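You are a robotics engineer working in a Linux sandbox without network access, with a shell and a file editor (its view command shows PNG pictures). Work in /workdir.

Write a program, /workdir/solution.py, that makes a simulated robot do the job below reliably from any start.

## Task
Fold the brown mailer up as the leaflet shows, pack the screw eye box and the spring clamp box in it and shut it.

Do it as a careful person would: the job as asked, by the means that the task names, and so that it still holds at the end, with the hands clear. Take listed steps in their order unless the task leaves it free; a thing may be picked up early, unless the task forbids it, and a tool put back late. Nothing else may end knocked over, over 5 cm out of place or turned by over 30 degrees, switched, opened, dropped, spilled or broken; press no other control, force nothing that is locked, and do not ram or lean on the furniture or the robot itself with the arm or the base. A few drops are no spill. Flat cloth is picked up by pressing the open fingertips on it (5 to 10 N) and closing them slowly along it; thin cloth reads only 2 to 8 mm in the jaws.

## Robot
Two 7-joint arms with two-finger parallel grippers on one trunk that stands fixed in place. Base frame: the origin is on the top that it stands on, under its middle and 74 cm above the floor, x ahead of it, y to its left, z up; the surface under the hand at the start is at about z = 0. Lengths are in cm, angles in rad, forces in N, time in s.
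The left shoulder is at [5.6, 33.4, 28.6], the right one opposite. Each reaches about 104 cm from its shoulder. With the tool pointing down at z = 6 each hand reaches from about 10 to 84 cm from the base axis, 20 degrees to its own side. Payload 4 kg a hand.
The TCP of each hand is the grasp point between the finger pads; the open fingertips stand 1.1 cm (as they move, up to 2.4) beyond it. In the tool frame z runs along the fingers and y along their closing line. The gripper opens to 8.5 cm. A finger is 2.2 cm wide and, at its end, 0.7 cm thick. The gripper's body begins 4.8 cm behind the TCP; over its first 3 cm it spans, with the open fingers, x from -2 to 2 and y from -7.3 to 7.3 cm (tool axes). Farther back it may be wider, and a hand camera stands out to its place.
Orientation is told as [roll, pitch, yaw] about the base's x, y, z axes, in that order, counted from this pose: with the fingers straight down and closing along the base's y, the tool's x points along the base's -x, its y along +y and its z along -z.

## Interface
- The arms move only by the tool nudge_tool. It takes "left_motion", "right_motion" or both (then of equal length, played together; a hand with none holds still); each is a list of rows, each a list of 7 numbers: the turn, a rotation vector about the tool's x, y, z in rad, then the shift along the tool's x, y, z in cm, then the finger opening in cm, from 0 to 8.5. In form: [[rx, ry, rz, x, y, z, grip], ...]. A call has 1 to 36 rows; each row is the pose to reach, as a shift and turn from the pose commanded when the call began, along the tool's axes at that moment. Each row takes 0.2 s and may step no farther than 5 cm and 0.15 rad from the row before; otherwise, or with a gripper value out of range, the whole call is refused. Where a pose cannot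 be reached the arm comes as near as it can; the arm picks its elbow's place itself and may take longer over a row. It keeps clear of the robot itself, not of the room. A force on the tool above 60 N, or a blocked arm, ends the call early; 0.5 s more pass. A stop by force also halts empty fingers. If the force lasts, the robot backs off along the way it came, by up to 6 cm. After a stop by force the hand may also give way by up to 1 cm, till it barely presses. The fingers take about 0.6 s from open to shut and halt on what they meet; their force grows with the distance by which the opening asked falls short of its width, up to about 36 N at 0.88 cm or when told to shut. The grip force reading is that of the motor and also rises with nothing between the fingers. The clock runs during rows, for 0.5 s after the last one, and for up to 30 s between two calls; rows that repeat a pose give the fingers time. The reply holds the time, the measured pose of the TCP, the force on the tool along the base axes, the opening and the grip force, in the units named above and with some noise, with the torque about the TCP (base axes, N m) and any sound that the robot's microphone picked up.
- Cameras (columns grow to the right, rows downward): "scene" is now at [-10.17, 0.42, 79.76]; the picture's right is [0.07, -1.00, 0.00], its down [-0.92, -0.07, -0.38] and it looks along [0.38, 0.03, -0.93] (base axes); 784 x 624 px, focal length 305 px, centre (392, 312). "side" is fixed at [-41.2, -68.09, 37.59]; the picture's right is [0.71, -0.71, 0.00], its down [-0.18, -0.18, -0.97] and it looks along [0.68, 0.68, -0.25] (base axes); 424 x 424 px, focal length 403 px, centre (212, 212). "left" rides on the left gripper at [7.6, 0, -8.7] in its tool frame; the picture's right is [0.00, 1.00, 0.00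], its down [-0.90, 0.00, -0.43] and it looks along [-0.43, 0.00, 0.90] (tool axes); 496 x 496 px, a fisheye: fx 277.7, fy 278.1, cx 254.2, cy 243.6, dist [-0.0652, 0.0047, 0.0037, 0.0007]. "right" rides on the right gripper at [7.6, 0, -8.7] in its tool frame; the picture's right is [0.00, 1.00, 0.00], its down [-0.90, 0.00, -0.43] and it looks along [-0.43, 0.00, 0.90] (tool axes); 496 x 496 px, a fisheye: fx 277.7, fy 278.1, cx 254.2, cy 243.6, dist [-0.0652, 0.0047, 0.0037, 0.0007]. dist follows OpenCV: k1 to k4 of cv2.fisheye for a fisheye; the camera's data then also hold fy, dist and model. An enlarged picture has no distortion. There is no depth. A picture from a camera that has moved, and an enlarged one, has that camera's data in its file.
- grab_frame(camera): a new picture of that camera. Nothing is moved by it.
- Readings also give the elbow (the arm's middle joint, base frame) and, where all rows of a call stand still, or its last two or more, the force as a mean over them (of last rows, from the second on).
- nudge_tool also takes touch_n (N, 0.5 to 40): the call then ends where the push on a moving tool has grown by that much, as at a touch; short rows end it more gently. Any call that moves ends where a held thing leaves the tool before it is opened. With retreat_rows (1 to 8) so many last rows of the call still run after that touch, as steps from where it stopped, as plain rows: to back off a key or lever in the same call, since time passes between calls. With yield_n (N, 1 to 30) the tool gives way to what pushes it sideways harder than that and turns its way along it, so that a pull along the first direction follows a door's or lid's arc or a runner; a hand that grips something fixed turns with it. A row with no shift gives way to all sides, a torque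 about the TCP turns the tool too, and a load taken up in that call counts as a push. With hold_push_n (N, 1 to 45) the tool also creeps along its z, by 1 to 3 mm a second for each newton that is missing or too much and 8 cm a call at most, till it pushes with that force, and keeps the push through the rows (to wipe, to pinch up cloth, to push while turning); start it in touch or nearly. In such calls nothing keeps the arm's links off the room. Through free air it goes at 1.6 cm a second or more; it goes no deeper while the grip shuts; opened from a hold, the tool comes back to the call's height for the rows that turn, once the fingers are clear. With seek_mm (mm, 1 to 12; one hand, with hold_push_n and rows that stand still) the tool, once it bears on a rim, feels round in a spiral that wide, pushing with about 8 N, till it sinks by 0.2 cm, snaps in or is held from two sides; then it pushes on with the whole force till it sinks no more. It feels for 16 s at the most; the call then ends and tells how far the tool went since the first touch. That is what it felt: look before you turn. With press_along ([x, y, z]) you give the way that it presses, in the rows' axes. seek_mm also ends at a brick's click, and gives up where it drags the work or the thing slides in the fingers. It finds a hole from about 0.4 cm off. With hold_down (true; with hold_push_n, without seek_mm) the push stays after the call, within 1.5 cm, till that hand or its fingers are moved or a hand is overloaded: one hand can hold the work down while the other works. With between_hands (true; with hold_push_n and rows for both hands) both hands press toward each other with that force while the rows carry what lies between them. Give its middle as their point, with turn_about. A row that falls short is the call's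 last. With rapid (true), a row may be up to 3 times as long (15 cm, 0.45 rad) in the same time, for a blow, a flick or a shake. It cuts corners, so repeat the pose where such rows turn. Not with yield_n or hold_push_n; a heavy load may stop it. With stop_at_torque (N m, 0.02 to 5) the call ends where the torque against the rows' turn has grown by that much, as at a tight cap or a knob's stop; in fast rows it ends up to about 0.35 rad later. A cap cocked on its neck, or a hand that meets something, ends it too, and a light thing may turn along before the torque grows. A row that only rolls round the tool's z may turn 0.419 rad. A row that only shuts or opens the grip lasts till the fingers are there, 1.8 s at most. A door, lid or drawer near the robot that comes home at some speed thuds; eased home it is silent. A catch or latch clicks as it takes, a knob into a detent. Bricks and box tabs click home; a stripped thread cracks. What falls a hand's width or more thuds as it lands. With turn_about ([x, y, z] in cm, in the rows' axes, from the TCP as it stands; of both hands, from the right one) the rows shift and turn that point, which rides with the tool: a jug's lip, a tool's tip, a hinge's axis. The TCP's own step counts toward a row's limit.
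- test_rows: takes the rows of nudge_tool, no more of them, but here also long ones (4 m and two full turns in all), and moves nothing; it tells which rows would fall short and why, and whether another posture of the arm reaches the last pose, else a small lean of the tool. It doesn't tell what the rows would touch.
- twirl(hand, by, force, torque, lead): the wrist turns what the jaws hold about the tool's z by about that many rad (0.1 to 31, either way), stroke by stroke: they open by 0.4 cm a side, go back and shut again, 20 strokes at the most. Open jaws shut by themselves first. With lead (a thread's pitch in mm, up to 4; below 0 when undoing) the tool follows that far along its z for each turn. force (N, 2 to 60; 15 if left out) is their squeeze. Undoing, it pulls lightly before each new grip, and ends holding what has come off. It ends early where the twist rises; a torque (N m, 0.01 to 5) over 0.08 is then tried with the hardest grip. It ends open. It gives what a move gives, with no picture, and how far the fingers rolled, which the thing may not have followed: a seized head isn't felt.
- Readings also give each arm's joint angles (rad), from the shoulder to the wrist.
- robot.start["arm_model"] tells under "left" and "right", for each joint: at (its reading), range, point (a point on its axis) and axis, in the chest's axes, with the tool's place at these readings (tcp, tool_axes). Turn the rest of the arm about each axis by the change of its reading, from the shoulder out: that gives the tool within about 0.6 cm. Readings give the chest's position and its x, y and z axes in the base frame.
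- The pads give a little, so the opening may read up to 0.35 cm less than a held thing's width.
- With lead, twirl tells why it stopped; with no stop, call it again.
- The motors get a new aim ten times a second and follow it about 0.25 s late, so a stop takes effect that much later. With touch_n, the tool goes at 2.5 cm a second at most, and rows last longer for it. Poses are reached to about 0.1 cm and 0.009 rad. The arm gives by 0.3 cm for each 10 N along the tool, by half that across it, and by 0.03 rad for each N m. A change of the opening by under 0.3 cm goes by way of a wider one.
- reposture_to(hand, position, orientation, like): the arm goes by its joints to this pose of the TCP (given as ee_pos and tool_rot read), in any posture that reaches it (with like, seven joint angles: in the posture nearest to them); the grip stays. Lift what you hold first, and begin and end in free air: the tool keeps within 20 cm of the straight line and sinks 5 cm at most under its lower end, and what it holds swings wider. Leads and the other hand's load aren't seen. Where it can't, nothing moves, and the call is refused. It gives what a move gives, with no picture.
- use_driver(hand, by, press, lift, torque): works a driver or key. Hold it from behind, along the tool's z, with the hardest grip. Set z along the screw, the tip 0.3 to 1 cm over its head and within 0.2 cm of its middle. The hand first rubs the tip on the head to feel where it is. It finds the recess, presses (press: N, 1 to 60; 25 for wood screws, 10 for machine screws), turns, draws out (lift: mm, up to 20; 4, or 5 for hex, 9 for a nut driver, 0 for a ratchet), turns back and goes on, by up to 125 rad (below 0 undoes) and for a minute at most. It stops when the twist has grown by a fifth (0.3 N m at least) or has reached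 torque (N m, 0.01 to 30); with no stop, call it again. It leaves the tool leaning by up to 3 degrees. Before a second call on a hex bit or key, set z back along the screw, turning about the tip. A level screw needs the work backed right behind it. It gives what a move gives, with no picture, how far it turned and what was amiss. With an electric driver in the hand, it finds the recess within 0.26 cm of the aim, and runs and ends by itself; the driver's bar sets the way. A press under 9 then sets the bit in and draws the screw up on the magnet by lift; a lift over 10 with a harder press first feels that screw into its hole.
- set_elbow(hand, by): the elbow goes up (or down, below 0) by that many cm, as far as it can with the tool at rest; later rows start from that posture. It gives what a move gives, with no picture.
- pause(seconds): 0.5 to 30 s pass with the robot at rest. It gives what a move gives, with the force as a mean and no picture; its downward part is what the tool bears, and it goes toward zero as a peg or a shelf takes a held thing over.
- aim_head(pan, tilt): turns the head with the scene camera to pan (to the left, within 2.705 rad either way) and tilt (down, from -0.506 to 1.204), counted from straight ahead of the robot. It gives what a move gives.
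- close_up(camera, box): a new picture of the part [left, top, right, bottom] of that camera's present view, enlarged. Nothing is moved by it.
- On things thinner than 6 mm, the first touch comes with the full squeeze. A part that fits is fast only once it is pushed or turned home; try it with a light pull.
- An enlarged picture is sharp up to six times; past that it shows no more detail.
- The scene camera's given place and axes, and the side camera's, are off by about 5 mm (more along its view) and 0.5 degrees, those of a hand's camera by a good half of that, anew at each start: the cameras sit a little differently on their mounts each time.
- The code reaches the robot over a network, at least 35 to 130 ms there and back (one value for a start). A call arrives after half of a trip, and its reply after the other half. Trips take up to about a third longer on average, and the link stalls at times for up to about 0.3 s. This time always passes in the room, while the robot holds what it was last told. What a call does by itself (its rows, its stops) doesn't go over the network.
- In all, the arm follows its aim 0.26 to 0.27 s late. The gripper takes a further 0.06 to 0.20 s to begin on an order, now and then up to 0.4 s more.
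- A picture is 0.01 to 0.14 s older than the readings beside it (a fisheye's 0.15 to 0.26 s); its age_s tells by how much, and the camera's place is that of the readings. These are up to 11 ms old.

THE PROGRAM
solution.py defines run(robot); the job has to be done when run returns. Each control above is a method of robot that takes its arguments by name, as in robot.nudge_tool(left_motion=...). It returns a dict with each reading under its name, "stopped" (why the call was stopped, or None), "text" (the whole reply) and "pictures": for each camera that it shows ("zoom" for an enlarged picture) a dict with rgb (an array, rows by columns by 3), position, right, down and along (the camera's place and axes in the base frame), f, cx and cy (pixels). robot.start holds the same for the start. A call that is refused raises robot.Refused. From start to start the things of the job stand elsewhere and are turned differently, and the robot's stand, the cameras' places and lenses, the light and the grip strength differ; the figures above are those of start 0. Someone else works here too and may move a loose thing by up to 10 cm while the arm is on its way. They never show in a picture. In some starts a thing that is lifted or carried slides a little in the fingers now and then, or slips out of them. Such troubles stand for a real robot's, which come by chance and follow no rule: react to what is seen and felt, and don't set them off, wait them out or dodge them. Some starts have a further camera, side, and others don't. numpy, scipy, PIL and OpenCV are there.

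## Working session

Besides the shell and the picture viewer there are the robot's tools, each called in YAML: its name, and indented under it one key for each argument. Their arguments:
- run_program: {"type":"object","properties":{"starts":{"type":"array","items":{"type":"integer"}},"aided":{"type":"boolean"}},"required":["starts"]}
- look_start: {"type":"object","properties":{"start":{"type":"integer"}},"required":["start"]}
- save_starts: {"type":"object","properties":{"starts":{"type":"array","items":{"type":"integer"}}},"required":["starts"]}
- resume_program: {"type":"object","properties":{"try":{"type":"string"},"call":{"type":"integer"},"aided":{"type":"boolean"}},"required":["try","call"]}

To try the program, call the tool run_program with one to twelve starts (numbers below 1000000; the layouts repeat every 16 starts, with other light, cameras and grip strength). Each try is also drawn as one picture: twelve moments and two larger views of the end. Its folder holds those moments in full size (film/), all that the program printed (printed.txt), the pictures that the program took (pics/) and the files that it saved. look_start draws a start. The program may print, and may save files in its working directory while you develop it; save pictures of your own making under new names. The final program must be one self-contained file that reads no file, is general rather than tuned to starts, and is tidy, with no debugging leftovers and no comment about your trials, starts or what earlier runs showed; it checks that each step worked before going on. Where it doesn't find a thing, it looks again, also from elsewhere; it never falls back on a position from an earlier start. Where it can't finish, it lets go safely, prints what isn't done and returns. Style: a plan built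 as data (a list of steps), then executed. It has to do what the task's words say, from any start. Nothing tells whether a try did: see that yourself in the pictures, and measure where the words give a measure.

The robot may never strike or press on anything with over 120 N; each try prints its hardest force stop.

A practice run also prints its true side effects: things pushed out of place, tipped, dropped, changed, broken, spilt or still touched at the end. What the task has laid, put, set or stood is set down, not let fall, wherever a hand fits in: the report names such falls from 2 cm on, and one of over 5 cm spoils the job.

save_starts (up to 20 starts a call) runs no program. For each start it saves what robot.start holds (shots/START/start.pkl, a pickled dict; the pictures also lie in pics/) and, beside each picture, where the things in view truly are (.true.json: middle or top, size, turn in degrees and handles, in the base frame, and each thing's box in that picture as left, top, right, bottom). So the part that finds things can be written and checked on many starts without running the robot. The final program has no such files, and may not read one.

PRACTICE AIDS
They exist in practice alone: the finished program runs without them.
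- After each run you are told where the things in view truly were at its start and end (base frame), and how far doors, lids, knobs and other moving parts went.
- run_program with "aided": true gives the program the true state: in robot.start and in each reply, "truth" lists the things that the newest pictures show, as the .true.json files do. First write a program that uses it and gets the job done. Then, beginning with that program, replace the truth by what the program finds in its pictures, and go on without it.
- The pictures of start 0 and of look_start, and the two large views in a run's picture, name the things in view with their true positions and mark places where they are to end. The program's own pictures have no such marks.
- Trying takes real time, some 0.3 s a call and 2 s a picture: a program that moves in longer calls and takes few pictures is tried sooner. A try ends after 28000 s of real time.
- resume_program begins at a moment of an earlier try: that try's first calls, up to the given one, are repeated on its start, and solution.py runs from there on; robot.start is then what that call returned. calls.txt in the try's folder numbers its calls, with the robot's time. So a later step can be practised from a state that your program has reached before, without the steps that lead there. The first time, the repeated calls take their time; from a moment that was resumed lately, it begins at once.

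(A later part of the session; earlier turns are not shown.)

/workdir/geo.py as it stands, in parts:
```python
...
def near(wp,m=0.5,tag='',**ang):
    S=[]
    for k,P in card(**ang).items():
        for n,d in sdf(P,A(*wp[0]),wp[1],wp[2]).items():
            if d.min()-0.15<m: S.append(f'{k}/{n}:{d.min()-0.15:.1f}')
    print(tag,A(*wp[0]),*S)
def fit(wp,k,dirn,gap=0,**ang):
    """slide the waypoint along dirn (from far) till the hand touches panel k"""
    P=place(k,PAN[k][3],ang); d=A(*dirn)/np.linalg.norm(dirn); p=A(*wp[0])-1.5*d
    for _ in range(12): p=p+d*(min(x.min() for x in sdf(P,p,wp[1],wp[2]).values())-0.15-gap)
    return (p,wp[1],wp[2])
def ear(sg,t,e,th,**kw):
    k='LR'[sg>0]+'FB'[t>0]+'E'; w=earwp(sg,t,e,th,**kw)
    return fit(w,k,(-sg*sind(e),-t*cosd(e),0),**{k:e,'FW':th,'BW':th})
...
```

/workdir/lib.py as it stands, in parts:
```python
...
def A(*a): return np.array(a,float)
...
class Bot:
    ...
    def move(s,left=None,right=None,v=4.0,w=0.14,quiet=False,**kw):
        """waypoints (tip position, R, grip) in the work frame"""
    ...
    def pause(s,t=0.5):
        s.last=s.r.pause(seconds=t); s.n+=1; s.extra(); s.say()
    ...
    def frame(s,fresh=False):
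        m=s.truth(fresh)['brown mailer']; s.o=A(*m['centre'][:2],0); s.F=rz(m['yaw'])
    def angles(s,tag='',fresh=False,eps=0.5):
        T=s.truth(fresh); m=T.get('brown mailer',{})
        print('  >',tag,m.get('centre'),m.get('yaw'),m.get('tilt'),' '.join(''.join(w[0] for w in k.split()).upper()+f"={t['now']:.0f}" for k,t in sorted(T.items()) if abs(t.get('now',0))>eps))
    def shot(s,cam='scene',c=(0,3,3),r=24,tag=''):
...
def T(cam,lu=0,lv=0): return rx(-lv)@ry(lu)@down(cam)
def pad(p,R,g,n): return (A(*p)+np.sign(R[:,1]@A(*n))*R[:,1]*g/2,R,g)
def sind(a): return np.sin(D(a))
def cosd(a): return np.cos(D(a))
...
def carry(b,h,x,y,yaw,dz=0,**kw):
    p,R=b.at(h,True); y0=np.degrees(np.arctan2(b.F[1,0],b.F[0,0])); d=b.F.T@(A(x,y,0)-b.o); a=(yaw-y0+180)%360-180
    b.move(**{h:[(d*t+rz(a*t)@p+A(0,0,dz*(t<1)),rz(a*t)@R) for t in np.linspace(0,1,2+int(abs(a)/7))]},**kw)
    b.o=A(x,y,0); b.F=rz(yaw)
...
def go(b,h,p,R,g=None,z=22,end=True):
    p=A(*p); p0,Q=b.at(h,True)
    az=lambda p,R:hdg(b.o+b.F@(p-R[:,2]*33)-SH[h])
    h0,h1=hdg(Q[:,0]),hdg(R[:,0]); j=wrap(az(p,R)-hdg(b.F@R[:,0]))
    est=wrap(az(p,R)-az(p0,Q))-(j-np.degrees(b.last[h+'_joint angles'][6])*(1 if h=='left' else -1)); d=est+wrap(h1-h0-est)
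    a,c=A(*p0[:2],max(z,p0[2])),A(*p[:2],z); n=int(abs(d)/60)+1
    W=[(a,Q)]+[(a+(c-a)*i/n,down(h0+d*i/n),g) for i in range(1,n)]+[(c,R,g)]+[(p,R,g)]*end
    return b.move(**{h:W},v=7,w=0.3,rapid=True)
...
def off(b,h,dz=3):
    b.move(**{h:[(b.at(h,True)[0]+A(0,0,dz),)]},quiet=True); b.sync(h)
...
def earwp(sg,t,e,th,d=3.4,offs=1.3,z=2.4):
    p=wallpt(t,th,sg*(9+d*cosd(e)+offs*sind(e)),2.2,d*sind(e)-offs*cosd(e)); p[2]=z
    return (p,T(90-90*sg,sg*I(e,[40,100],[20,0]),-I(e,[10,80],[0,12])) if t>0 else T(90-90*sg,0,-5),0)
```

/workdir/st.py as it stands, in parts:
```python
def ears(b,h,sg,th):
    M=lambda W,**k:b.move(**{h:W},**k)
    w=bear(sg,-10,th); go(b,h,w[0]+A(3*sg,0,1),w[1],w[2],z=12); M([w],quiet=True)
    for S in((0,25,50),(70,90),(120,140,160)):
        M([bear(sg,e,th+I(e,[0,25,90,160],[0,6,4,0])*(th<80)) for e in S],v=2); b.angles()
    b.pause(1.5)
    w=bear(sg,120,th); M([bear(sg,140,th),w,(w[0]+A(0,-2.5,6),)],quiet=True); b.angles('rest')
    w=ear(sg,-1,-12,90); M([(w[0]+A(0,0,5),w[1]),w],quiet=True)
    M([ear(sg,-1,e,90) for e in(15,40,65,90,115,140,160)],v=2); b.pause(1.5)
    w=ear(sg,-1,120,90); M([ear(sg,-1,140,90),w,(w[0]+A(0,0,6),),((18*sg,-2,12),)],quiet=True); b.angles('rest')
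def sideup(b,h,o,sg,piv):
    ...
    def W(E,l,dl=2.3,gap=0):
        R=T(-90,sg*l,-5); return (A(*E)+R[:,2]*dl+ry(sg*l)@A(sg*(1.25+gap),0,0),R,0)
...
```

resume_program:
  try: "035_start2"
  call: 90
  aided: true

```text
start 2: the program ran to its end; ended at 189 s after 16 calls; force stops 0; side effects: parcel right inner is still touched; picture: runs/038_start2/film.png
truly, at the start (base frame, cm): brown mailer middle [24.8, -12.2, 0.2], turned 114.0 degrees; screw eye box middle [19.1, -37.0, 1.0], turned 74.0 degrees; brown mailer inside top [24.4, -12.4, 0.3], turned 114.0 degrees; spring clamp box middle [21.8, 23.3, 0.9], turned 58.0 degrees; brown mailer front wall middle [32.2, -8.9, 0.2], turned to 0.0 degrees (shut 90.0, open 0.0); brown mailer left inner wall middle [32.2, -28.8, 0.2], turned to 0.0 degrees (shut 90.0, open 0.0); brown mailer left front ear middle [36.7, -19.3, 0.2], turned to -0.0 degrees (shut 90.0, open 0.0); brown mailer right front ear middle [27.4, 1.4, 0.2], turned to -0.0 degrees (shut 90.0, open 0.0); brown mailer left wall top middle [31.0, -26.1, 0.2], turned to 0.0 degrees (shut 90.0, open 0.0); brown mailer left outer wall middle [29.7, -23.2, 0.2], turned to -0.0 degrees (shut 90.0, open 0.0)
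truly, at the end (base frame, cm): brown mailer middle [28.8, -0.2, 0.2], turned 94.0 degrees; screw eye box middle [19.1, -37.0, 1.0], turned 74.0 degrees; brown mailer inside top [28.4, -0.3, 0.3], turned 94.0 degrees; spring clamp box middle [25.6, 26.3, 0.9], turned 70.0 degrees; brown mailer right inner wall middle [27.6, 17.9, 0.1], turned to 0.4 degrees (shut 90.0, open 0.0); brown mailer right wall top middle [27.8, 14.9, 0.2], turned to -0.4 degrees (shut 90.0, open 0.0); brown mailer right outer wall middle [28.0, 11.8, 0.2], turned to -0.0 degrees (shut 90.0, open 0.0); brown mailer right front ear middle [34.0, 11.5, 2.7], turned to -11.1 degrees (shut 90.0, open 0.0); brown mailer right back ear middle [21.7, 10.4, 2.8], turned to -25.1 degrees (shut 90.0, open 0.0); brown mailer front wall middle [34.4, 0.1, 2.9], turned to 87.1 degrees (shut 90.0, open 0.0); brown mailer left front ear middle [35.6, -11.1, 2.7], turned to -11.1 degrees (shut 90.0, open 0.0); brown mailer right lid wing middle [23.0, 9.6, 11.0], turned to 1.1 degrees (shut 90.0, open 0.0); brown mailer lid middle [23.7, -0.6, 10.9], turned to 1.4 degrees (shut 90.0, open 0.0); brown mailer tuck flap middle [23.9, -0.6, 18.5], turned to -0.0 degrees (shut 90.0, open 0.0); brown mailer left lid wing middle [24.6, -10.7, 11.0], turned to 6.4 degrees (shut 90.0, open 0.0); brown mailer back wall middle [23.5, -0.6, 2.9], turned to 90.3 degrees (shut 90.0, open 0.0)
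truly, parts that move: brown mailer front wall turns from 90 (shut) to 0 (open) degrees: 0 at the start, 0 to 149.8 on the way, 87.1 at the end; brown mailer left inner wall turns from 90 (shut) to 0 (open) degrees: 0 at the start, 0 to 0 on the way, 0 at the end; brown mailer left front ear turns from 90 (shut) to 0 (open) degrees: -0 at the start, -31.5 to -0 on the way, -11.1 at the end; brown mailer right front ear turns from 90 (shut) to 0 (open) degrees: -0 at the start, -31.5 to -0 on the way, -11.1 at the end; brown mailer left wall top turns from 90 (shut) to 0 (open) degrees: 0 at the start, 0 to 0 on the way, 0 at the end; brown mailer left outer wall turns from 90 (shut) to 0 (open) degrees: -0 at the start, -0 to 0.5 on the way, 0 at the end; brown mailer right inner wall turns from 90 (shut) to 0 (open) degrees: 0.8 at the start, 0.1 to 0.8 on the way, 0.4 at the end; brown mailer right wall top turns from 90 (shut) to 0 (open) degrees: 0.7 at the start, -0.4 to 0.7 on the way, -0.4 at the end
#2 t=164.7 R [-3.2   2.13  4.52] e[-0.2   0.12 -0.05] F[-0.2  0.2  0.9] g0.01
  >  [29.2, -0.2, 0.2] 95.0 0 BW=132 FW=77 LBE=-1 LLW=9 L=2 RBE=-1 RLW=1
#3 t=165.8 R [-3.22  1.77  4.08] e[-0.22  0.29  0.04] F[0.1 1.7 4.5] g0.01
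  >  [29.2, -0.2, 0.2] 95.0 0 BW=137 FW=77 LBE=-2 LLW=9 L=2 RBE=-2 RLW=1
#4 t=166.8 R [-3.2   1.43  3.7 ] e[-0.2   0.38  0.24] F[0.5 6.3 8.9] g0.01
  >  [29.2, -0.2, 0.2] 95.0 0 BW=141 FW=77 LBE=-8 LLW=9 L=3 RBE=-8 RLW=1
#5 t=167.8 R [-3.21  1.14  3.33] e[-0.21  0.46  0.51] F[-1.2  9.  16.5] g0.01
  >  [29.2, -0.2, 0.2] 95.0 0 BW=145 FW=77 LBE=-16 LLW=9 L=3 RBE=-16 RLW=1
#6 t=168.9 R [-3.21  0.93  3.02] e[-0.21  0.54  0.87] F[-2.8 10.5 26.1] g0.01
  >  [29.2, -0.2, 0.2] 95.0 0 BW=149 FW=77 LBE=-26 LLW=9 L=3 RBE=-26 RLW=1
#7 t=172.5 L [19.11 -0.17 -0.35] e[ 0.    0.   -0.01] F[ 1.2  1.7 24.2] g6.28 R [-3.22  0.6   2.42] e[-0.22  0.21  0.27] F[-0.4  3.5 10.1] g0.01
#8 t=177.6 R [-3.14 -7.83 22.81] e[-0.14  0.17 -0.19] F[ 0.4 -0.4 -0.4] g0.01
  > rest [29.3, -0.2, 0.2] 95.0 0 BW=91 FW=71 LLW=6 L=2 RBE=-25 RLW=1
#10 t=180.5 R [-3.15 -3.11  3.37] e[-0.15 -0.13 -0.19] F[ 1.1 -3.8  0.6] g0.01
  >  [28.8, -0.2, 0.2] 94.0 0 BW=90 FW=129 LBE=-25 LLW=6 L=2 RBE=-25
#11 t=181.6 R [-3.13 -2.6   2.94] e[-0.13 -0.19 -0.04] F[-1.8 -3.3  5.5] g0.01
  >  [28.8, -0.2, 0.2] 94.0 0 BW=90 FW=137 LBE=-25 LFE=-2 LLW=6 L=2 RBE=-25 RFE=-2
#12 t=182.6 R [-3.14 -2.38  2.69] e[-0.14 -0.4   0.39] F[-4.2 -4.8 12.4] g0.01
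  >  [28.8, -0.2, 0.2] 94.0 0 BW=90 FW=141 LBE=-25 LFE=-7 LLW=6 L=2 RBE=-25 RFE=-7
#13 t=183.7 R [-3.11 -2.15  2.4 ] e[-0.11 -0.48  0.84] F[-7.3 -5.  25. ] g0.01
  >  [28.8, -0.2, 0.2] 94.0 0 BW=90 FW=145 LBE=-25 LFE=-16 LLW=6 L=2 RBE=-25 RFE=-16
#14 t=187.3 L [19.09 -0.17 -0.36] e[-0.02  0.   -0.02] F[-1.9  0.9 23.5] g6.31 R [-3.09 -1.98  2.14] e[-0.09 -0.31  0.58] F[-5.1 -2.8 17.5] g0.01
#15 t=189.1 R [-2.92 -8.95  9.84] e[ 0.08  0.05 -0.16] F[-0.5  0.1 -1. ] g0.01
  > rest [28.8, -0.2, 0.2] 94.0 0 BW=90 FW=87 LFE=-11 LLW=6 L=1 RBE=-25 RFE=-11 RLW=1
```

```bash
cd /workdir && ./last
cat >> geo.py <<'E'
BE=[(15.8,9.2,1.6,8.5,18,-4),(13.3,8.8,1.2,8.5,18,-4),(13.2,5,1.2,8.3,18,-4),(12.7,3.2,1.3,6.5,18,0),(12.3,2.3,1.9,3,18,12),(12.2,1.9,2.4,2.2,17,22),(10,1.8,2.4,2.2,8,23),(9,1.4,1.8,0,2,24),(7.6,1.7,1.6,0,0,25),(6,3.25,1.0,0,0,25)]
def bwp(sg,u,v,z,g,lu,lv): return pad((sg*u,v,z),T(90-90*sg,sg*lu,-lv),g,(0,-1,0))
E
cat > t1.py <<'E'
from geo import *
for r,e in zip(BE,(-25,-25,10,42,55,60,93,110,135,160)): near(bwp(-1,*r),0.9,e,FW=90,BW=92,LBE=e,LLW=8,LFE=-10)
E
python3 t1.py
python3 - <<'E'
s=open('st.py').read().split('\n')
s[2:7]='''    W=[bwp(sg,*r) for r in BE]; go(b,h,*W[0],z=12)
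    for S in(W[1:4],W[4:7],W[7:]):
        M(S,v=2); b.angles()
    b.pause(1.5)
    M([W[-2],W[-3],(W[-3][0]+A(0,-2.5,5),)],quiet=True); b.angles('rest')'''.split('\n')
s+=['''def rollin(b,h,sg):
    R=T(-90,0,-7)
    for S in(((8.3,9.2,0),(6.3,8.2,0),(4.8,6.7,0)),((5.2,6.6,5),(5.2,4.8,5),(5.2,3.2,4.6)),((5.8,2.4,3.7),),((7,2.2,2.5),),((8,2.2,1.5),),((8.95,2.2,0),)*2):
        b.move(**{h:[((sg*(q+g/2),-0.9,z),R,g) for q,z,g in S]},v=2); b.angles()
''']
open('st.py','w').write('\n'.join(s).replace('ear(sg,-1,-12,90)','ear(sg,-1,-25,90)'))
E
cat > e1.py <<'E'
def run(robot):
    b=Bot(robot); b.frame(True)
    off(b,'left',8); b.move(right=[((-18,-7,14),)],quiet=True); b.frame(True)
    b.move(left=[((17,-6.3,9),T(0),5),((5.5,-5.5,8),),((5.5,-5.4,1.4),),((5.5,-5.4,1.4),None,2),((5.5,-5.4,1.4),None,0)],quiet=True); b.frame()
    carry(b,'left',31,15,90,v=3); b.frame()
    ears(b,'right',-1,88); sideup(b,'right','left',-1,20.6); rollin(b,'right',-1)
    b.shot(r=16)
E
./mk st.py e1.py
```

```text
14:20:56
runs/038_start2
106 189.2 s grab_frame
-25 [-15.8    4.96   1.9 ]
-25 [-13.3    4.56   1.5 ] LLW/body:0.5 LLW/bbox:-0.9
10 [-13.2    0.86   1.49] LBE/pad+:0.1 LBE/fin+:0.9 LLW/bbox:0.7 LOW/pad+:0.5 LWT/pad+:0.7
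42 [-12.7   -0.05   1.3 ] LBE/pad+:0.1 LBE/fin+:0.9 LOW/pad+:0.7 LOW/pad-:0.7
55 [-12.3    0.83   1.59] LBE/pad+:-0.0 LBE/fin+:0.7 LLW/cpl+:0.5 LOW/pad-:0.5
60 [-12.2    0.88   1.99] LBE/pad+:-0.0 LBE/fin+:0.6 LOW/pad-:0.7
93 [-10.     0.79   1.97] FW/fol-:0.6 FW/cpl-:0.2 LFE/fol-:0.6 LFE/cpl-:0.1 LBE/pad+:-0.1 LBE/fin+:0.3 LBE/pad-:0.7 LLW/cpl+:0.8 LLW/drv+:0.8 LOW/pad-:0.9
110 [-9.   1.4  1.8] FW/cpl-:0.4 LFE/cpl-:0.6 LBE/pad+:0.0 LBE/fin+:0.2 LBE/pad-:0.2 LBE/fin-:0.8
135 [-7.6  1.7  1.6] FW/cpl-:0.2 LFE/cpl-:0.4 LBE/pad+:0.2 LBE/fin+:0.3 LBE/pad-:0.7
160 [-6.    3.25  1.  ] B/pad+:0.7 B/pad-:0.4 B/fin-:0.8 FW/cpl-:0.3 FW/drv-:0.4 L/cpl+:-0.3 L/drv+:-0.3 LBE/pad+:-0.1 LBE/fin+:-0.2 LBE/pad-:0.4 LLW/cpl+:0.6 LLW/drv+:0.6
```

```bash
cd /workdir && sed -i '/^BE=/,$d' geo.py && cat >> geo.py <<'E'
BE=[(15.8,9.4,1.6,8.5,14,-4,-25),(13.4,9,1.2,8.5,14,-4,-28),(13.2,5.2,1.2,8,15,-4,-8),(12.5,3.3,1.2,6,15,0,20),(11.3,2,1.5,4.5,10,10,50),(9.2,1.6,1.4,4,4,14,85),(7,1.7,1.2,4,0,15,90),(5.7,2.9,1,4,0,20,90)]
def bwp(sg,u,v,z,g,lu,lv,y): return pad((sg*u,v,z),T(90-90*sg-sg*y,sg*lu,-lv),g,(-sg*sind(y),-cosd(y),0))
def fear(sg,e):
    k='LR'[sg>0]+'FE'; p=earwp(sg,-1,e,90)[0]
    return fit((p,T(-90,sg*8,0),0),k,(-sg*sind(e),cosd(e),0),**{k:e,'FW':90})
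E
cat > t1.py <<'E'
from geo import *
E=(-25,-25,5,32,58,90,135,160)
for i in range(2*len(E)-1):
    a,c=i//2,(i+1)//2; e=(E[a]+E[c])/2
    near(bwp(-1,*(A(*BE[a])+BE[c])/2),0.9,e,FW=90,BW=92,LBE=e,LLW=8,LFE=-10)
for e in(-25,15,65,90,115,140,160): near(fear(-1,e),0.9,e,FW=90,BW=92,LBE=90,LFE=e)
E
python3 t1.py | sed 's/ \(LOW\|LWT\|B\)\/\(pad\|fin\)[^ ]*//g'
```

```text
-25.0 [-17.54   5.53   1.44] LIW/pad-:0.7
-25.0 [-16.44   5.37   1.21] LIW/pad-:0.4
-25.0 [-15.34   5.22   0.98] LLW/bbox:-0.1 LIW/pad-:0.2 LIW/fin-:0.9
-10.0 [-14.53   3.16   1.16] LBE/pad+:0.7 LLW/bbox:-0.1 LIW/pad-:0.5
5.0 [-13.74   1.24   1.33] LBE/pad+:-0.1 LBE/fin+:0.6 LBE/fol+:0.8 LBE/ink+:0.7 LLW/body:0.8 LIW/pad-:0.9
18.5 [-12.5    0.77   1.42] LBE/pad+:-0.2 LBE/fin+:0.6 LBE/fol+:0.8 LBE/ink+:0.6 LLW/ink+:0.8 LLW/palm:0.6 LLW/body:0.4
32.0 [-11.51   0.48   1.47] LBE/pad+:-0.2 LBE/fin+:0.6 LBE/fol+:0.8 LBE/ink+:0.6 LLW/palm:0.5 LLW/body:0.4 LLW/bbox:0.5
45.0 [-10.43   0.48   1.49] FW/fol-:0.7 FW/cpl-:0.7 LFE/fol-:0.7 LFE/cpl-:0.6 LBE/pad+:-0.2 LBE/fin+:0.6 LBE/fol+:0.8 LBE/ink+:0.6 LLW/palm:0.5 LLW/bbox:0.7
58.0 [-9.6   0.52  1.54] FW/fol-:0.9 FW/cpl-:0.8 LBE/pad+:-0.1 LBE/fin+:0.6 LBE/ink+:0.7
74.0 [-8.3   0.95  1.51] LBE/pad+:-0.0 LBE/fin+:0.7 LBE/fol+:0.8 LBE/ink+:0.6 LLW/bbox:0.5
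90.0 [-7.21  1.4   1.49] L/bbox:0.8 LBE/pad+:-0.0 LBE/fin+:0.7 LBE/fol+:0.8 LBE/ink+:0.6 LLW/bbox:0.6
112.5 [-6.1   1.55  1.35] L/bbox:0.7 LBE/pad+:-0.0 LBE/fin+:0.8 LBE/fol+:0.8 LBE/ink+:0.5 LLW/bbox:0.8
135.0 [-5.   1.7  1.2] L/bbox:0.8 LBE/pad+:0.3 LBE/ink+:0.8
147.5 [-4.35  2.3   1.1 ] L/bbox:0.7 LBE/pad+:0.1 LBE/fin+:0.9 LBE/ink+:0.7
160.0 [-3.7  2.9  1. ] L/bbox:0.6 LBE/pad+:0.1 LBE/fin+:0.8 LBE/ink+:0.8
-25 [-11.44  -8.22   2.4 ] LFE/pad+:0.0 LFE/fin+:0.0 LFE/pad-:0.2 LFE/fin-:0.8 LFE/ink-:0.8
15 [-12.64  -5.84   2.4 ] LFE/pad+:0.2 LFE/fin+:0.6 LFE/pad-:0.0 LFE/fin-:0.2
65 [-11.81  -2.96   2.4 ] LFE/pad-:0.4 LFE/fin-:0.0
90 [-10.29  -2.     2.4 ] LFE/pad-:0.5 LFE/fin-:-0.0
115 [-8.9  -1.69  2.4 ] LFE/pad+:0.9 LFE/pad-:0.3 LFE/fin-:0.0 LBE/pad+:0.9 LBE/pad-:0.9
140 [-7.33 -2.1   2.4 ] LFE/pad+:0.5 LFE/ink+:0.9 LFE/pad-:0.1 LFE/fin-:0.0 LFE/fol-:0.9 LFE/ink-:0.8
160 [-6.28 -2.93  2.4 ] FW/ink+:0.6 FW/ink-:0.7 LFE/pad+:0.2 LFE/fin+:0.7 LFE/fol+:0.8 LFE/ink+:0.6 LFE/pad-:0.0 LFE/fin-:0.1 LFE/ink-:0.9
```

```bash
cd /workdir && sed -i 's/^BE=.*/BE=[(15.8,9.4,1.8,8.5,17,-6,-30),(13.4,8.8,1.4,8.5,18,-6,-32),(13.2,5.2,1.2,8,18,-4,-10),(12.5,3.3,1.2,6,18,2,18),(11.3,2,1.5,4.5,12,11,50),(9.2,1.6,1.4,4,4,16,85),(7,1.7,1.2,4,0,17,90),(5.7,3.05,1,4,0,22,90)]/' geo.py && sed -i 's/ear(sg,-1,\([-a-z0-9]*\),90)/fear(sg,\1)/g' st.py && ./mk st.py e1.py
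```

```text
(no output)
```

resume_program:
  try: "038_start2"
  call: 106
  aided: true

```text
start 2: the program ran to its end; ended at 234 s after 28 calls; force stops 0; side effects: parcel front is still touched; parcel left side is still touched; parcel left inner is still touched; picture: runs/039_start2/film.png
truly, at the start (base frame, cm): brown mailer middle [24.8, -12.2, 0.2], turned 114.0 degrees; screw eye box middle [19.1, -37.0, 1.0], turned 74.0 degrees; brown mailer inside top [24.4, -12.4, 0.3], turned 114.0 degrees; spring clamp box middle [21.8, 23.3, 0.9], turned 58.0 degrees; brown mailer front wall middle [32.2, -8.9, 0.2], turned to 0.0 degrees (shut 90.0, open 0.0); brown mailer left inner wall middle [32.2, -28.8, 0.2], turned to 0.0 degrees (shut 90.0, open 0.0); brown mailer left front ear middle [36.7, -19.3, 0.2], turned to -0.0 degrees (shut 90.0, open 0.0); brown mailer right front ear middle [27.4, 1.4, 0.2], turned to -0.0 degrees (shut 90.0, open 0.0); brown mailer left wall top middle [31.0, -26.1, 0.2], turned to 0.0 degrees (shut 90.0, open 0.0); brown mailer left outer wall middle [29.7, -23.2, 0.2], turned to -0.0 degrees (shut 90.0, open 0.0)
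truly, at the end (base frame, cm): brown mailer middle [31.1, 15.0, 0.2], turned 90.0 degrees; screw eye box middle [19.1, -37.0, 1.0], turned 74.0 degrees; brown mailer inside top [30.7, 15.0, 0.4], turned 90.0 degrees; spring clamp box middle [25.9, 39.8, 0.9], turned 105.0 degrees; brown mailer left wall top middle [31.0, 6.0, 5.8], turned to 70.3 degrees (shut 90.0, open 0.0); brown mailer left inner wall middle [31.1, 6.3, 3.2], turned to 109.8 degrees (shut 90.0, open 0.0); brown mailer left outer wall middle [31.1, 5.7, 3.0], turned to 90.0 degrees (shut 90.0, open 0.0); brown mailer left front ear middle [34.1, 6.0, 2.8], turned to 89.5 degrees (shut 90.0, open 0.0); brown mailer left back ear middle [27.7, 6.0, 3.1], turned to 89.5 degrees (shut 90.0, open 0.0); brown mailer front wall middle [36.5, 15.0, 3.0], turned to 89.8 degrees (shut 90.0, open 0.0); brown mailer right front ear middle [36.9, 26.3, 2.9], turned to -11.1 degrees (shut 90.0, open 0.0); brown mailer right outer wall middle [31.0, 27.1, 0.3], turned to 0.8 degrees (shut 90.0, open 0.0); brown mailer left lid wing middle [24.5, 4.8, 10.9], turned to 6.5 degrees (shut 90.0, open 0.0); brown mailer back wall middle [25.3, 15.0, 2.9], turned to 82.9 degrees (shut 90.0, open 0.0); brown mailer right wall top middle [31.0, 30.2, 0.4], turned to 1.3 degrees (shut 90.0, open 0.0); brown mailer right back ear middle [24.4, 26.2, 2.7], turned to -23.1 degrees (shut 90.0, open 0.0)
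truly, parts that move: brown mailer front wall turns from 90 (shut) to 0 (open) degrees: 0 at the start, 0 to 149.8 on the way, 89.8 at the end; brown mailer left inner wall turns from 90 (shut) to 0 (open) degrees: 0 at the start, 0 to 109.8 on the way, 109.8 at the end; brown mailer left front ear turns from 90 (shut) to 0 (open) degrees: -0 at the start, -31.5 to 158.5 on the way, 89.5 at the end; brown mailer right front ear turns from 90 (shut) to 0 (open) degrees: -0 at the start, -31.5 to -0 on the way, -11.1 at the end; brown mailer left wall top turns from 90 (shut) to 0 (open) degrees: 0 at the start, 0 to 83.3 on the way, 70.3 at the end; brown mailer left outer wall turns from 90 (shut) to 0 (open) degrees: -0 at the start, -0 to 90.5 on the way, 90 at the end; brown mailer right inner wall turns from 90 (shut) to 0 (open) degrees: 0.3 at the start, 0.3 to 1.2 on the way, 1.2 at the end; brown mailer right wall top turns from 90 (shut) to 0 (open) degrees: -0.3 at the start, -0.4 to 1.5 on the way, 1.3 at the end
RFE=-11
#10 t=206.6 R [-3.65  3.22  1.09] e[0.05 0.17 0.09] F[-0.6 -1.1  0. ] g4.15
  >  [30.8, 15.0, 0.2] 89.0 0 BW=80 FW=90 LBE=156 LFE=-11 LLW=6 L=1 RBE=-25 RFE=-11
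#11 t=208.7 L [ 5.48 -5.35  1.38] e[-0.12  0.16 -0.02] F[-0.7  0.9  0.7] g0.29 R [-3.68  3.21  1.1 ] e[0.02 0.16 0.1 ] F[ 0.7 -1.5  0.4] g4.15
  > rest [30.9, 14.9, 0.2] 90.0 0 BW=80 FW=90 LBE=86 LFE=-11 LLW=6 L=1 RBE=-25 RFE=-11
#14 t=214.3 R [-6.26 -2.77  2.49] e[0.02 0.16 0.09] F[-0.2  0.4 -0.2] g0.0
#15 t=216.4 L [ 5.45 -5.38  1.38] e[-0.15  0.13 -0.02] F[-1.  -0.8  0.4] g0.31 R [-6.28 -2.86  2.51] e[0.   0.07 0.11] F[0.3 0.1 0.2] g0.0
  > rest [30.9, 14.9, 0.2] 90.0 0 BW=80 FW=90 LFE=88 LLW=6 RBE=-25 RFE=-11 RLW=1
#18 t=221.4 R [-21.5    0.04   2.26] e[ 0.05  0.25 -0.03] F[0.1 0.1 1. ] g0.0
#19 t=222.2 R [-20.43  -0.05   2.73] e[ 0.04  0.17 -0.06] F[-1.6  1.   0.2] g0.0
  >  [31.0, 15.3, 2.6] 90.0 10 BW=80 FW=84 LBE=86 LFE=88 LOW=1 RBE=-25 RFE=-11 RIW=1 ROW=4 RWT=2
#20 t=223.3 L [ 5.56 -5.57  1.5 ] e[-0.04 -0.07  0.1 ] F[1.  0.  0.6] g0.29 R [-19.27  -0.25   3.24] e[ 0.06 -0.04  0.05] F[-1.9  0.9 -1.3] g0.0
  >  [31.0, 15.1, 0.2] 90.0 1 BW=80 FW=89 LBE=86 LFE=88 LIW=9 LLW=6 LOW=21 LWT=10 RBE=-23 RFE=-11 ROW=1 RWT=1
#21 t=225.5 R [-10.77  -0.1    9.1 ] e[-0.07  0.1  -0.06] F[-0.6 -0.2 -0.1] g0.0
  >  [31.0, 15.1, 0.2] 90.0 1 BW=80 FW=89 LBE=88 LFE=89 LIW=6 LLW=6 LOW=84 LWT=6 L=1 RFE=-11 ROW=1 RWT=1
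#22 t=227.4 R [-4.75 -0.86  6.7 ] e[ 0.05  0.04 -0.  ] F[-0.6  1.2  2. ] g0.0
  >  [31.0, 15.1, 0.2] 90.0 0 BW=80 FW=90 LBE=90 LFE=90 LIW=26 LLW=6 LOW=90 LWT=58 L=1 RFE=-11 ROW=1 RWT=1
#23 t=228.8 R [-7.53 -0.85  3.19] e[-0.03  0.05 -0.01] F[ 0.2 -0.3  1.6] g4.6
  >  [31.0, 15.0, 0.2] 90.0 0 BW=82 FW=90 LBE=91 LFE=89 LIW=49 LLW=6 LOW=88 LWT=81 L=1 RFE=-11 ROW=1 RWT=1
#24 t=230.2 R [-7.66 -0.92  2.49] e[-0.01 -0.02  0.09] F[ 0.8 -0.4  1.1] g3.77
  >  [31.1, 15.0, 0.2] 90.0 0 BW=82 FW=90 LBE=92 LFE=89 LIW=58 LLW=6 LOW=89 LWT=83 L=1 RFE=-11 ROW=1 RWT=1
#25 t=231.0 R [-8.2  -0.87  2.26] e[0.05 0.03 0.06] F[0.6 0.8 2.7] g2.48
  >  [31.0, 15.1, 0.2] 90.0 0 BW=83 FW=90 LBE=92 LFE=90 LIW=73 LLW=6 LOW=90 LWT=83 L=1 RFE=-11 ROW=1 RWT=1
#26 t=232.4 R [-8.71 -0.95  2.26] e[ 0.04 -0.05  0.06] F[1.1 0.7 0.9] g1.72
  >  [31.1, 15.0, 0.2] 90.0 1 BW=83 FW=90 LBE=89 LFE=89 LIW=89 LLW=6 LOW=89 LWT=80 L=1 RFE=-11 ROW=1 RWT=1
#27 t=234.0 R [-9.   -0.94  2.3 ] e[-0.05 -0.04  0.1 ] F[-0.6  0.2  3.4] g0.93
  >  [31.1, 15.0, 0.2] 90.0 0 BW=83 FW=90 LBE=90 LFE=90 LIW=110 LLW=6 LOW=90 LWT=70 RBE=-23 RFE=-11 ROW=1 RWT=1
```

```bash
cd /workdir && ./last 1; head -8 runs/039*/printed.txt
```

```text
14:26:02
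runs/039_start2
134 234.1 s close_up
   ! stopped in row 2 (left hand): the held thing left the tool; the commanded pose is now the measured one
#6 t=197.6 L [20.23 -8.91  1.37] e[-0.09  0.14 -0.03] F[0.8 0.2 0.3] g0.3
#7 t=199.9 R [-17.68   5.8    1.58] e[0.15 0.12 0.01] F[-0.4  0.2 -0.4] g8.55
#8 t=202.3 R [-11.63   0.41   1.43] e[-0.01 -0.03  0.05] F[-1.1  1.  -0.4] g6.09
  >  [30.9, 14.9, 0.2] 90.0 0 BW=88 FW=90 LBE=37 LFE=-11 LLW=6 RBE=-25 RFE=-11
#9 t=205.2 R [-4.97  1.89  1.12] e[ 0.03  0.19 -0.08] F[-1.3 -0.  -0.1] g4.15
  >  [30.8, 15.0, 0.2] 90.0 0 BW=85 FW=90 LBE=128 LFE=-11 LLW=6 L=1 RBE=-25 RFE=-11
#10 t=206.6 R [-3.65  3.22  1.09] e[0.05 0.17 0.09] F[-0.6 -1.1  0. ] g4.15
```

```bash
cd /workdir
cat > e1.py <<'E'
def run(robot):
    b=Bot(robot); b.frame(); R=T(-90,0,-7)
    for u,z,g in((8.95,1.9,0.5),(8.95,1.5,0.6),(8.95,1.1,0.7),(8.95,1.3,3)):
        b.move(right=[((-u,-0.9,z),R,g)]*2); b.angles()
    b.move(right=[((-8.95,-0.9,1.3),R,6),((-8.95,-0.9,9),),((-18,-2,10),)]); b.angles(fresh=True); b.shot(r=14)
E
./mk st.py e1.py
```

```text
(no output)
```

resume_program:
  try: "039_start2"
  call: 133
  aided: true

```text
start 2: the program ran to its end; ended at 241 s after 8 calls; force stops 0; side effects: parcel front is still touched; picture: runs/040_start2/film.png
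truly, at the start (base frame, cm): brown mailer middle [24.8, -12.2, 0.2], turned 114.0 degrees; screw eye box middle [19.1, -37.0, 1.0], turned 74.0 degrees; brown mailer inside top [24.4, -12.4, 0.3], turned 114.0 degrees; spring clamp box middle [21.8, 23.3, 0.9], turned 58.0 degrees; brown mailer front wall middle [32.2, -8.9, 0.2], turned to 0.0 degrees (shut 90.0, open 0.0); brown mailer left inner wall middle [32.2, -28.8, 0.2], turned to 0.0 degrees (shut 90.0, open 0.0); brown mailer left front ear middle [36.7, -19.3, 0.2], turned to -0.0 degrees (shut 90.0, open 0.0); brown mailer right front ear middle [27.4, 1.4, 0.2], turned to -0.0 degrees (shut 90.0, open 0.0); brown mailer left wall top middle [31.0, -26.1, 0.2], turned to 0.0 degrees (shut 90.0, open 0.0); brown mailer left outer wall middle [29.7, -23.2, 0.2], turned to -0.0 degrees (shut 90.0, open 0.0)
truly, at the end (base frame, cm): brown mailer middle [31.0, 15.0, 0.3], turned 90.0 degrees; screw eye box middle [19.1, -37.0, 1.0], turned 74.0 degrees; brown mailer inside top [30.6, 15.0, 0.4], turned 90.0 degrees; spring clamp box middle [25.9, 39.8, 0.9], turned 105.0 degrees; brown mailer front wall middle [36.4, 15.0, 3.0], turned to 89.8 degrees (shut 90.0, open 0.0); brown mailer right front ear middle [36.9, 26.3, 3.0], turned to -11.1 degrees (shut 90.0, open 0.0); brown mailer right outer wall middle [31.1, 27.1, 0.4], turned to 0.7 degrees (shut 90.0, open 0.0); brown mailer left wall top middle [31.0, 6.0, 5.8], turned to 77.5 degrees (shut 90.0, open 0.0); brown mailer left lid wing middle [24.6, 4.8, 10.9], turned to 6.5 degrees (shut 90.0, open 0.0); brown mailer right wall top middle [31.1, 30.2, 0.4], turned to 1.2 degrees (shut 90.0, open 0.0); brown mailer back wall middle [25.3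, 15.0, 3.0], turned to 83.1 degrees (shut 90.0, open 0.0); brown mailer left outer wall middle [31.0, 5.7, 3.0], turned to 89.6 degrees (shut 90.0, open 0.0); brown mailer left front ear middle [34.1, 6.0, 2.8], turned to 89.5 degrees (shut 90.0, open 0.0); brown mailer left inner wall middle [31.0, 6.4, 3.1], turned to 101.6 degrees (shut 90.0, open 0.0); brown mailer right back ear middle [24.4, 26.2, 2.8], turned to -23.1 degrees (shut 90.0, open 0.0); brown mailer left back ear middle [27.6, 6.0, 3.0], turned to 89.4 degrees (shut 90.0, open 0.0)
truly, parts that move: brown mailer front wall turns from 90 (shut) to 0 (open) degrees: 0 at the start, 0 to 90.2 on the way, 89.8 at the end; brown mailer left inner wall turns from 90 (shut) to 0 (open) degrees: 0 at the start, 0 to 109.8 on the way, 101.6 at the end; brown mailer left front ear turns from 90 (shut) to 0 (open) degrees: -0 at the start, -11.1 to 158.5 on the way, 89.5 at the end; brown mailer right front ear turns from 90 (shut) to 0 (open) degrees: -0 at the start, -11.1 to -0 on the way, -11.1 at the end; brown mailer left wall top turns from 90 (shut) to 0 (open) degrees: 0 at the start, 0 to 83.3 on the way, 77.5 at the end; brown mailer left outer wall turns from 90 (shut) to 0 (open) degrees: -0 at the start, -0 to 90.5 on the way, 89.6 at the end; brown mailer right inner wall turns from 90 (shut) to 0 (open) degrees: 0.4 at the start, 0.3 to 1.2 on the way, 1.2 at the end; brown mailer right wall top turns from 90 (shut) to 0 (open) degrees: -0.4 at the start, -0.4 to 1.5 on the way, 1.2 at the end
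#1 t=235.0 R [-8.94 -0.77  2.22] e[0.01 0.13 0.32] F[-2.6  2.1 11.4] g0.89
  >  [31.1, 15.1, 0.2] 90.0 0 BW=83 FW=90 LBE=90 LFE=90 LIW=110 LLW=6 LOW=90 LWT=70 RBE=-23 RFE=-11 ROW=1 RWT=1
#2 t=236.1 R [-8.94 -0.77  2.22] e[0.01 0.13 0.72] F[-3.8  2.8 15.6] g0.89
  >  [31.1, 15.1, 0.2] 90.0 0 BW=83 FW=90 LBE=90 LFE=90 LIW=109 LLW=6 LOW=90 LWT=71 RBE=-23 RFE=-11 ROW=1 RWT=1
#3 t=237.6 R [-8.94 -0.87  1.55] e[0.01 0.03 0.45] F[-1.8  1.7  9.2] g0.98
  >  [31.1, 15.1, 0.2] 90.0 1 BW=83 FW=90 LBE=90 LFE=90 LIW=102 LLW=6 LOW=90 LWT=79 RBE=-23 RFE=-11 ROW=1 RWT=1
#4 t=238.7 R [-8.94 -0.87  1.39] e[0.01 0.03 0.09] F[-0.8  0.3 -0.4] g2.98
  >  [31.0, 15.0, 0.3] 90.0 1 BW=83 FW=90 LBE=89 LFE=90 LIW=102 LLW=6 LOW=90 LWT=78 RBE=-23 RFE=-11 ROW=1 RWT=1
#5 t=240.5 R [-17.98  -1.8   10.06] e[0.02 0.2  0.06] F[-1.  -1.2  0.1] g5.99
  >  [31.0, 15.0, 0.3] 90.0 1 BW=83 FW=90 LBE=89 LFE=90 LIW=102 LLW=6 LOW=90 LWT=78 RBE=-23 RFE=-11 ROW=1 RWT=1
```

```bash
cd /workdir && grep -il 'click\|sound\|heard' runs/0[34]*/*.txt; cat > e1.py <<'E'
def run(robot):
    b=Bot(robot); b.frame(); R=T(-90,0,-14)
    b.move(right=[((-8.8,1,8),R,0)],quiet=True)
    for z in(5.7,5.2):
        b.move(right=[((-8.8,1,z),)]*2,v=1); b.angles()
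    b.pause(1); print(b.last['text'][-300:],[k for k in b.last if not k.startswith(('left','right'))])
    b.move(right=[((-8.8,1,8),)]); b.angles()
    go(b,'right',(-3,10.5,18),T(180),0,z=24)
    b.move(right=[((-3,6.2,18),)]*2,v=2); b.angles(fresh=True)
    b.move(right=[((-3,9,18),),((-3,9,24),)]); b.angles(fresh=True)
    go(b,'right',(-8.8,1,8),R,0,z=24)
    b.move(right=[((-8.8,1,5.3),)]*2,v=1); b.angles()
    b.move(right=[((-8.8,1,8),)]); b.angles()
E
./mk st.py e1.py
```

```text
(no output)
```

resume_program:
  try: "040_start2"
  call: 138
  aided: true

```text
start 2: the program ran to its end; ended at 258 s after 13 calls; force stops 0; side effects: parcel front is still touched; picture: runs/041_start2/film.png
truly, at the start (base frame, cm): brown mailer middle [24.8, -12.2, 0.2], turned 114.0 degrees; screw eye box middle [19.1, -37.0, 1.0], turned 74.0 degrees; brown mailer inside top [24.4, -12.4, 0.3], turned 114.0 degrees; spring clamp box middle [21.8, 23.3, 0.9], turned 58.0 degrees; brown mailer front wall middle [32.2, -8.9, 0.2], turned to 0.0 degrees (shut 90.0, open 0.0); brown mailer left inner wall middle [32.2, -28.8, 0.2], turned to 0.0 degrees (shut 90.0, open 0.0); brown mailer left front ear middle [36.7, -19.3, 0.2], turned to -0.0 degrees (shut 90.0, open 0.0); brown mailer right front ear middle [27.4, 1.4, 0.2], turned to -0.0 degrees (shut 90.0, open 0.0); brown mailer left wall top middle [31.0, -26.1, 0.2], turned to 0.0 degrees (shut 90.0, open 0.0); brown mailer left outer wall middle [29.7, -23.2, 0.2], turned to -0.0 degrees (shut 90.0, open 0.0)
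truly, at the end (base frame, cm): brown mailer middle [31.1, 15.0, 0.3], turned 90.0 degrees; screw eye box middle [19.1, -37.0, 1.0], turned 74.0 degrees; brown mailer inside top [30.7, 15.0, 0.4], turned 90.0 degrees; spring clamp box middle [25.9, 39.8, 0.9], turned 105.0 degrees; brown mailer left wall top middle [31.0, 6.0, 5.7], turned to 81.8 degrees (shut 90.0, open 0.0); brown mailer left lid wing middle [25.7, 4.7, 11.0], turned to 6.5 degrees (shut 90.0, open 0.0); brown mailer front wall middle [36.4, 15.0, 3.0], turned to 90.2 degrees (shut 90.0, open 0.0); brown mailer right front ear middle [36.9, 26.3, 3.0], turned to -11.1 degrees (shut 90.0, open 0.0); brown mailer left inner wall middle [31.1, 6.4, 3.1], turned to 97.4 degrees (shut 90.0, open 0.0); brown mailer left outer wall middle [31.1, 5.7, 2.9], turned to 89.5 degrees (shut 90.0, open 0.0); brown mailer right outer wall middle [31.1, 27.1, 0.4], turned to 0.7 degrees (shut 90.0, open 0.0); brown mailer lid middle [25.5, 14.9, 11.0], turned to 1.2 degrees (shut 90.0, open 0.0); brown mailer right wall top middle [31.1, 30.2, 0.5], turned to 1.2 degrees (shut 90.0, open 0.0); brown mailer back wall middle [25.6, 15.0, 3.0], turned to 88.8 degrees (shut 90.0, open 0.0); brown mailer tuck flap middle [25.5, 14.9, 18.6], turned to 0.5 degrees (shut 90.0, open 0.0); brown mailer right back ear middle [24.7, 26.2, 3.0], turned to -23.1 degrees (shut 90.0, open 0.0)
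truly, parts that move: brown mailer front wall turns from 90 (shut) to 0 (open) degrees: 0 at the start, 0 to 90.2 on the way, 90.2 at the end; brown mailer left inner wall turns from 90 (shut) to 0 (open) degrees: 0 at the start, 0 to 109.8 on the way, 97.4 at the end; brown mailer left front ear turns from 90 (shut) to 0 (open) degrees: -0 at the start, -0 to 90.1 on the way, 89.5 at the end; brown mailer right front ear turns from 90 (shut) to 0 (open) degrees: -0 at the start, -11.1 to -0 on the way, -11.1 at the end; brown mailer left wall top turns from 90 (shut) to 0 (open) degrees: 0 at the start, 0 to 81.8 on the way, 81.8 at the end; brown mailer left outer wall turns from 90 (shut) to 0 (open) degrees: -0 at the start, -0 to 90.5 on the way, 89.5 at the end; brown mailer right outer wall turns from 90 (shut) to 0 (open) degrees: 0.8 at the start, 0.7 to 0.8 on the way, 0.7 at the end; brown mailer left lid wing turns from 90 (shut) to 0 (open) degrees: 6.5 at the start, 6.5 to 6.5 on the way, 6.5 at the end
   ! heard: click, click
#2 t=243.4 R [-8.68  0.79  6.08] e[ 0.12 -0.21  0.38] F[-1.   0.9 11.2] g0.01
  >  [31.0, 15.1, 0.2] 90.0 1 BW=83 FW=90 LFE=90 LIW=99 LLW=6 LOW=90 LWT=81 L=1 RBE=-23 RFE=-11 ROW=1 RWT=1
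#3 t=244.4 R [-8.65  0.79  6.06] e[ 0.15 -0.21  0.86] F[-2.4  0.9 18.5] g0.01
  >  [31.0, 15.1, 0.2] 90.0 0 BW=83 FW=90 LFE=90 LIW=98 LLW=6 LOW=90 LWT=81 L=1 RBE=-23 RFE=-11 ROW=1 RWT=1
#4 t=246.0 L [ 5.57 -5.44  1.5 ] e[ 0.03 -0.01 -0.04] F[ 1.3 -0.2 -1.5] g0.28 R [-8.65  0.79  6.05] e[ 0.15 -0.21  0.85] F[-2.6  0.8 18.6] g0.01
0.07]
right_grip_width: 0.01
right_gripper_force: 13.8
right_joint angles: [0.419, 0.908, -0.836, 1.58, 0.489, 1.047, -1.346]
right_elbow: [36.48, -20.26, 54.78]
chest position: [0.01, 0.01, 28.58]
chest axes: [[1.0, 0.0, 0.0002], [0.0, 1.0, 0.0], [-0.0002, 0.0, 1.0]]
head pan, tilt: [-0.031, 1.166] ['stopped', 'text', 'clock', 'chest position', 'chest axes', 'head pan, tilt', 'truth', 'pictures']
#5 t=246.8 R [-8.71  1.01  7.97] e[ 0.09  0.01 -0.03] F[-0.3 -0.7 -0.2] g0.01
  >  [31.1, 15.0, 0.3] 90.0 1 BW=83 FW=90 LFE=90 LIW=98 LLW=6 LOW=90 LWT=81 L=1 RBE=-23 RFE=-11 ROW=1 RWT=1
#6 t=249.8 R [-3.08 10.47 17.78] e[-0.08 -0.03 -0.22] F[ 0.7 -0.9  0.3] g0.01
#7 t=251.2 R [-2.95  6.13 17.75] e[ 0.05 -0.07 -0.25] F[-0.   0.2  0.1] g0.01
  >  [31.1, 15.0, 0.3] 90.0 0 BW=89 FW=90 LFE=90 LLW=6 L=4 RBE=-23 RFE=-11 RIW=1 RLW=1 ROW=1 RWT=1
#9 t=252.6 R [-3.02  8.89 23.85] e[-0.02 -0.11 -0.15] F[-0.8 -0.2 -0.3] g0.01
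  >  [31.0, 15.0, 0.3] 90.0 1 BW=89 FW=90 LFE=90 LIW=98 L=1 RBE=-23 RFE=-11 RIW=1 RLW=1 ROW=1 RWT=1
#11 t=255.8 R [-8.64  0.62  7.93] e[ 0.16 -0.38 -0.07] F[ 0.3 -0.6  0.6] g0.01
#12 t=257.3 R [-8.59  0.67  6.05] e[ 0.21 -0.33  0.75] F[-3.2  0.6 15.2] g0.01
  >  [31.0, 15.1, 0.2] 90.0 0 BW=89 FW=90 LFE=90 LIW=97 LLW=6 LOW=90 LWT=82 L=1 RBE=-23 RFE=-11 ROW=1 RWT=1
#13 t=258.1 R [-8.64  0.7   7.91] e[ 0.16 -0.3  -0.09] F[-0.3  0.7 -0.3] g0.01
  >  [31.1, 15.0, 0.3] 90.0 1 BW=89 FW=90 LFE=90 LIW=97 LLW=6 LOW=90 LWT=82 L=1 RFE=-11 ROW=1 RWT=1
```

```bash
cd /workdir
python3 - <<'E'
s=open('st.py').read()
s=s[:s.index('def rollin')]+'''def rollin(b,h,sg):
    R=T(-90,0,-7)
    for S in(((8.3,9.2,0),(6.3,8.2,0),(4.8,6.7,0),(5.2,6.6,5),(5.2,4.8,5),(5.2,3.2,4.6),(5.8,2.4,3.7),(7,2.2,2.5),(8,2.2,1.5),(8.6,2.2,0.7),(8.6,2.2,0.7)),):
        b.move(**{h:[((sg*(q+g/2),-0.9,z),R,g) for q,z,g in S]},v=2); b.angles()
    b.move(**{h:[((sg*8.95,-0.9,2.2),R,2.5)]*2+[((sg*8.95,-0.9,7.5),),((sg*8.9,0.5,7.5),T(-90,0,-12),0)]},quiet=True)
    b.move(**{h:[((sg*8.9,0.5,6.4),),((sg*8.9,0.5,5.4),),((sg*8.9,0.5,5.4),),((sg*8.9,0.5,8),)]},v=1); b.angles()
'''
open('st.py','w').write(s)
E
cat > e1.py <<'E'
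def run(robot):
    b=Bot(robot); b.frame()
    go(b,'right',(-5.5,-5.4,1.4),T(180),4,z=9)
    b.move(right=[(None,None,2),(None,None,0)],quiet=True); b.move(left=[(None,None,4)]*2+[((5.5,-5.4,10),)],quiet=True); b.frame(True)
    carry(b,'right',31,-13,90,v=3); b.frame()
    ears(b,'left',1,88); sideup(b,'left','right',1,9.4); rollin(b,'left',1)
    b.move(left=[((16,-5,14),)],quiet=True); carry(b,'right',26,0,90,v=3); b.frame(); b.shot(r=14)
E
./mk st.py e1.py
```

```text
(no output)
```

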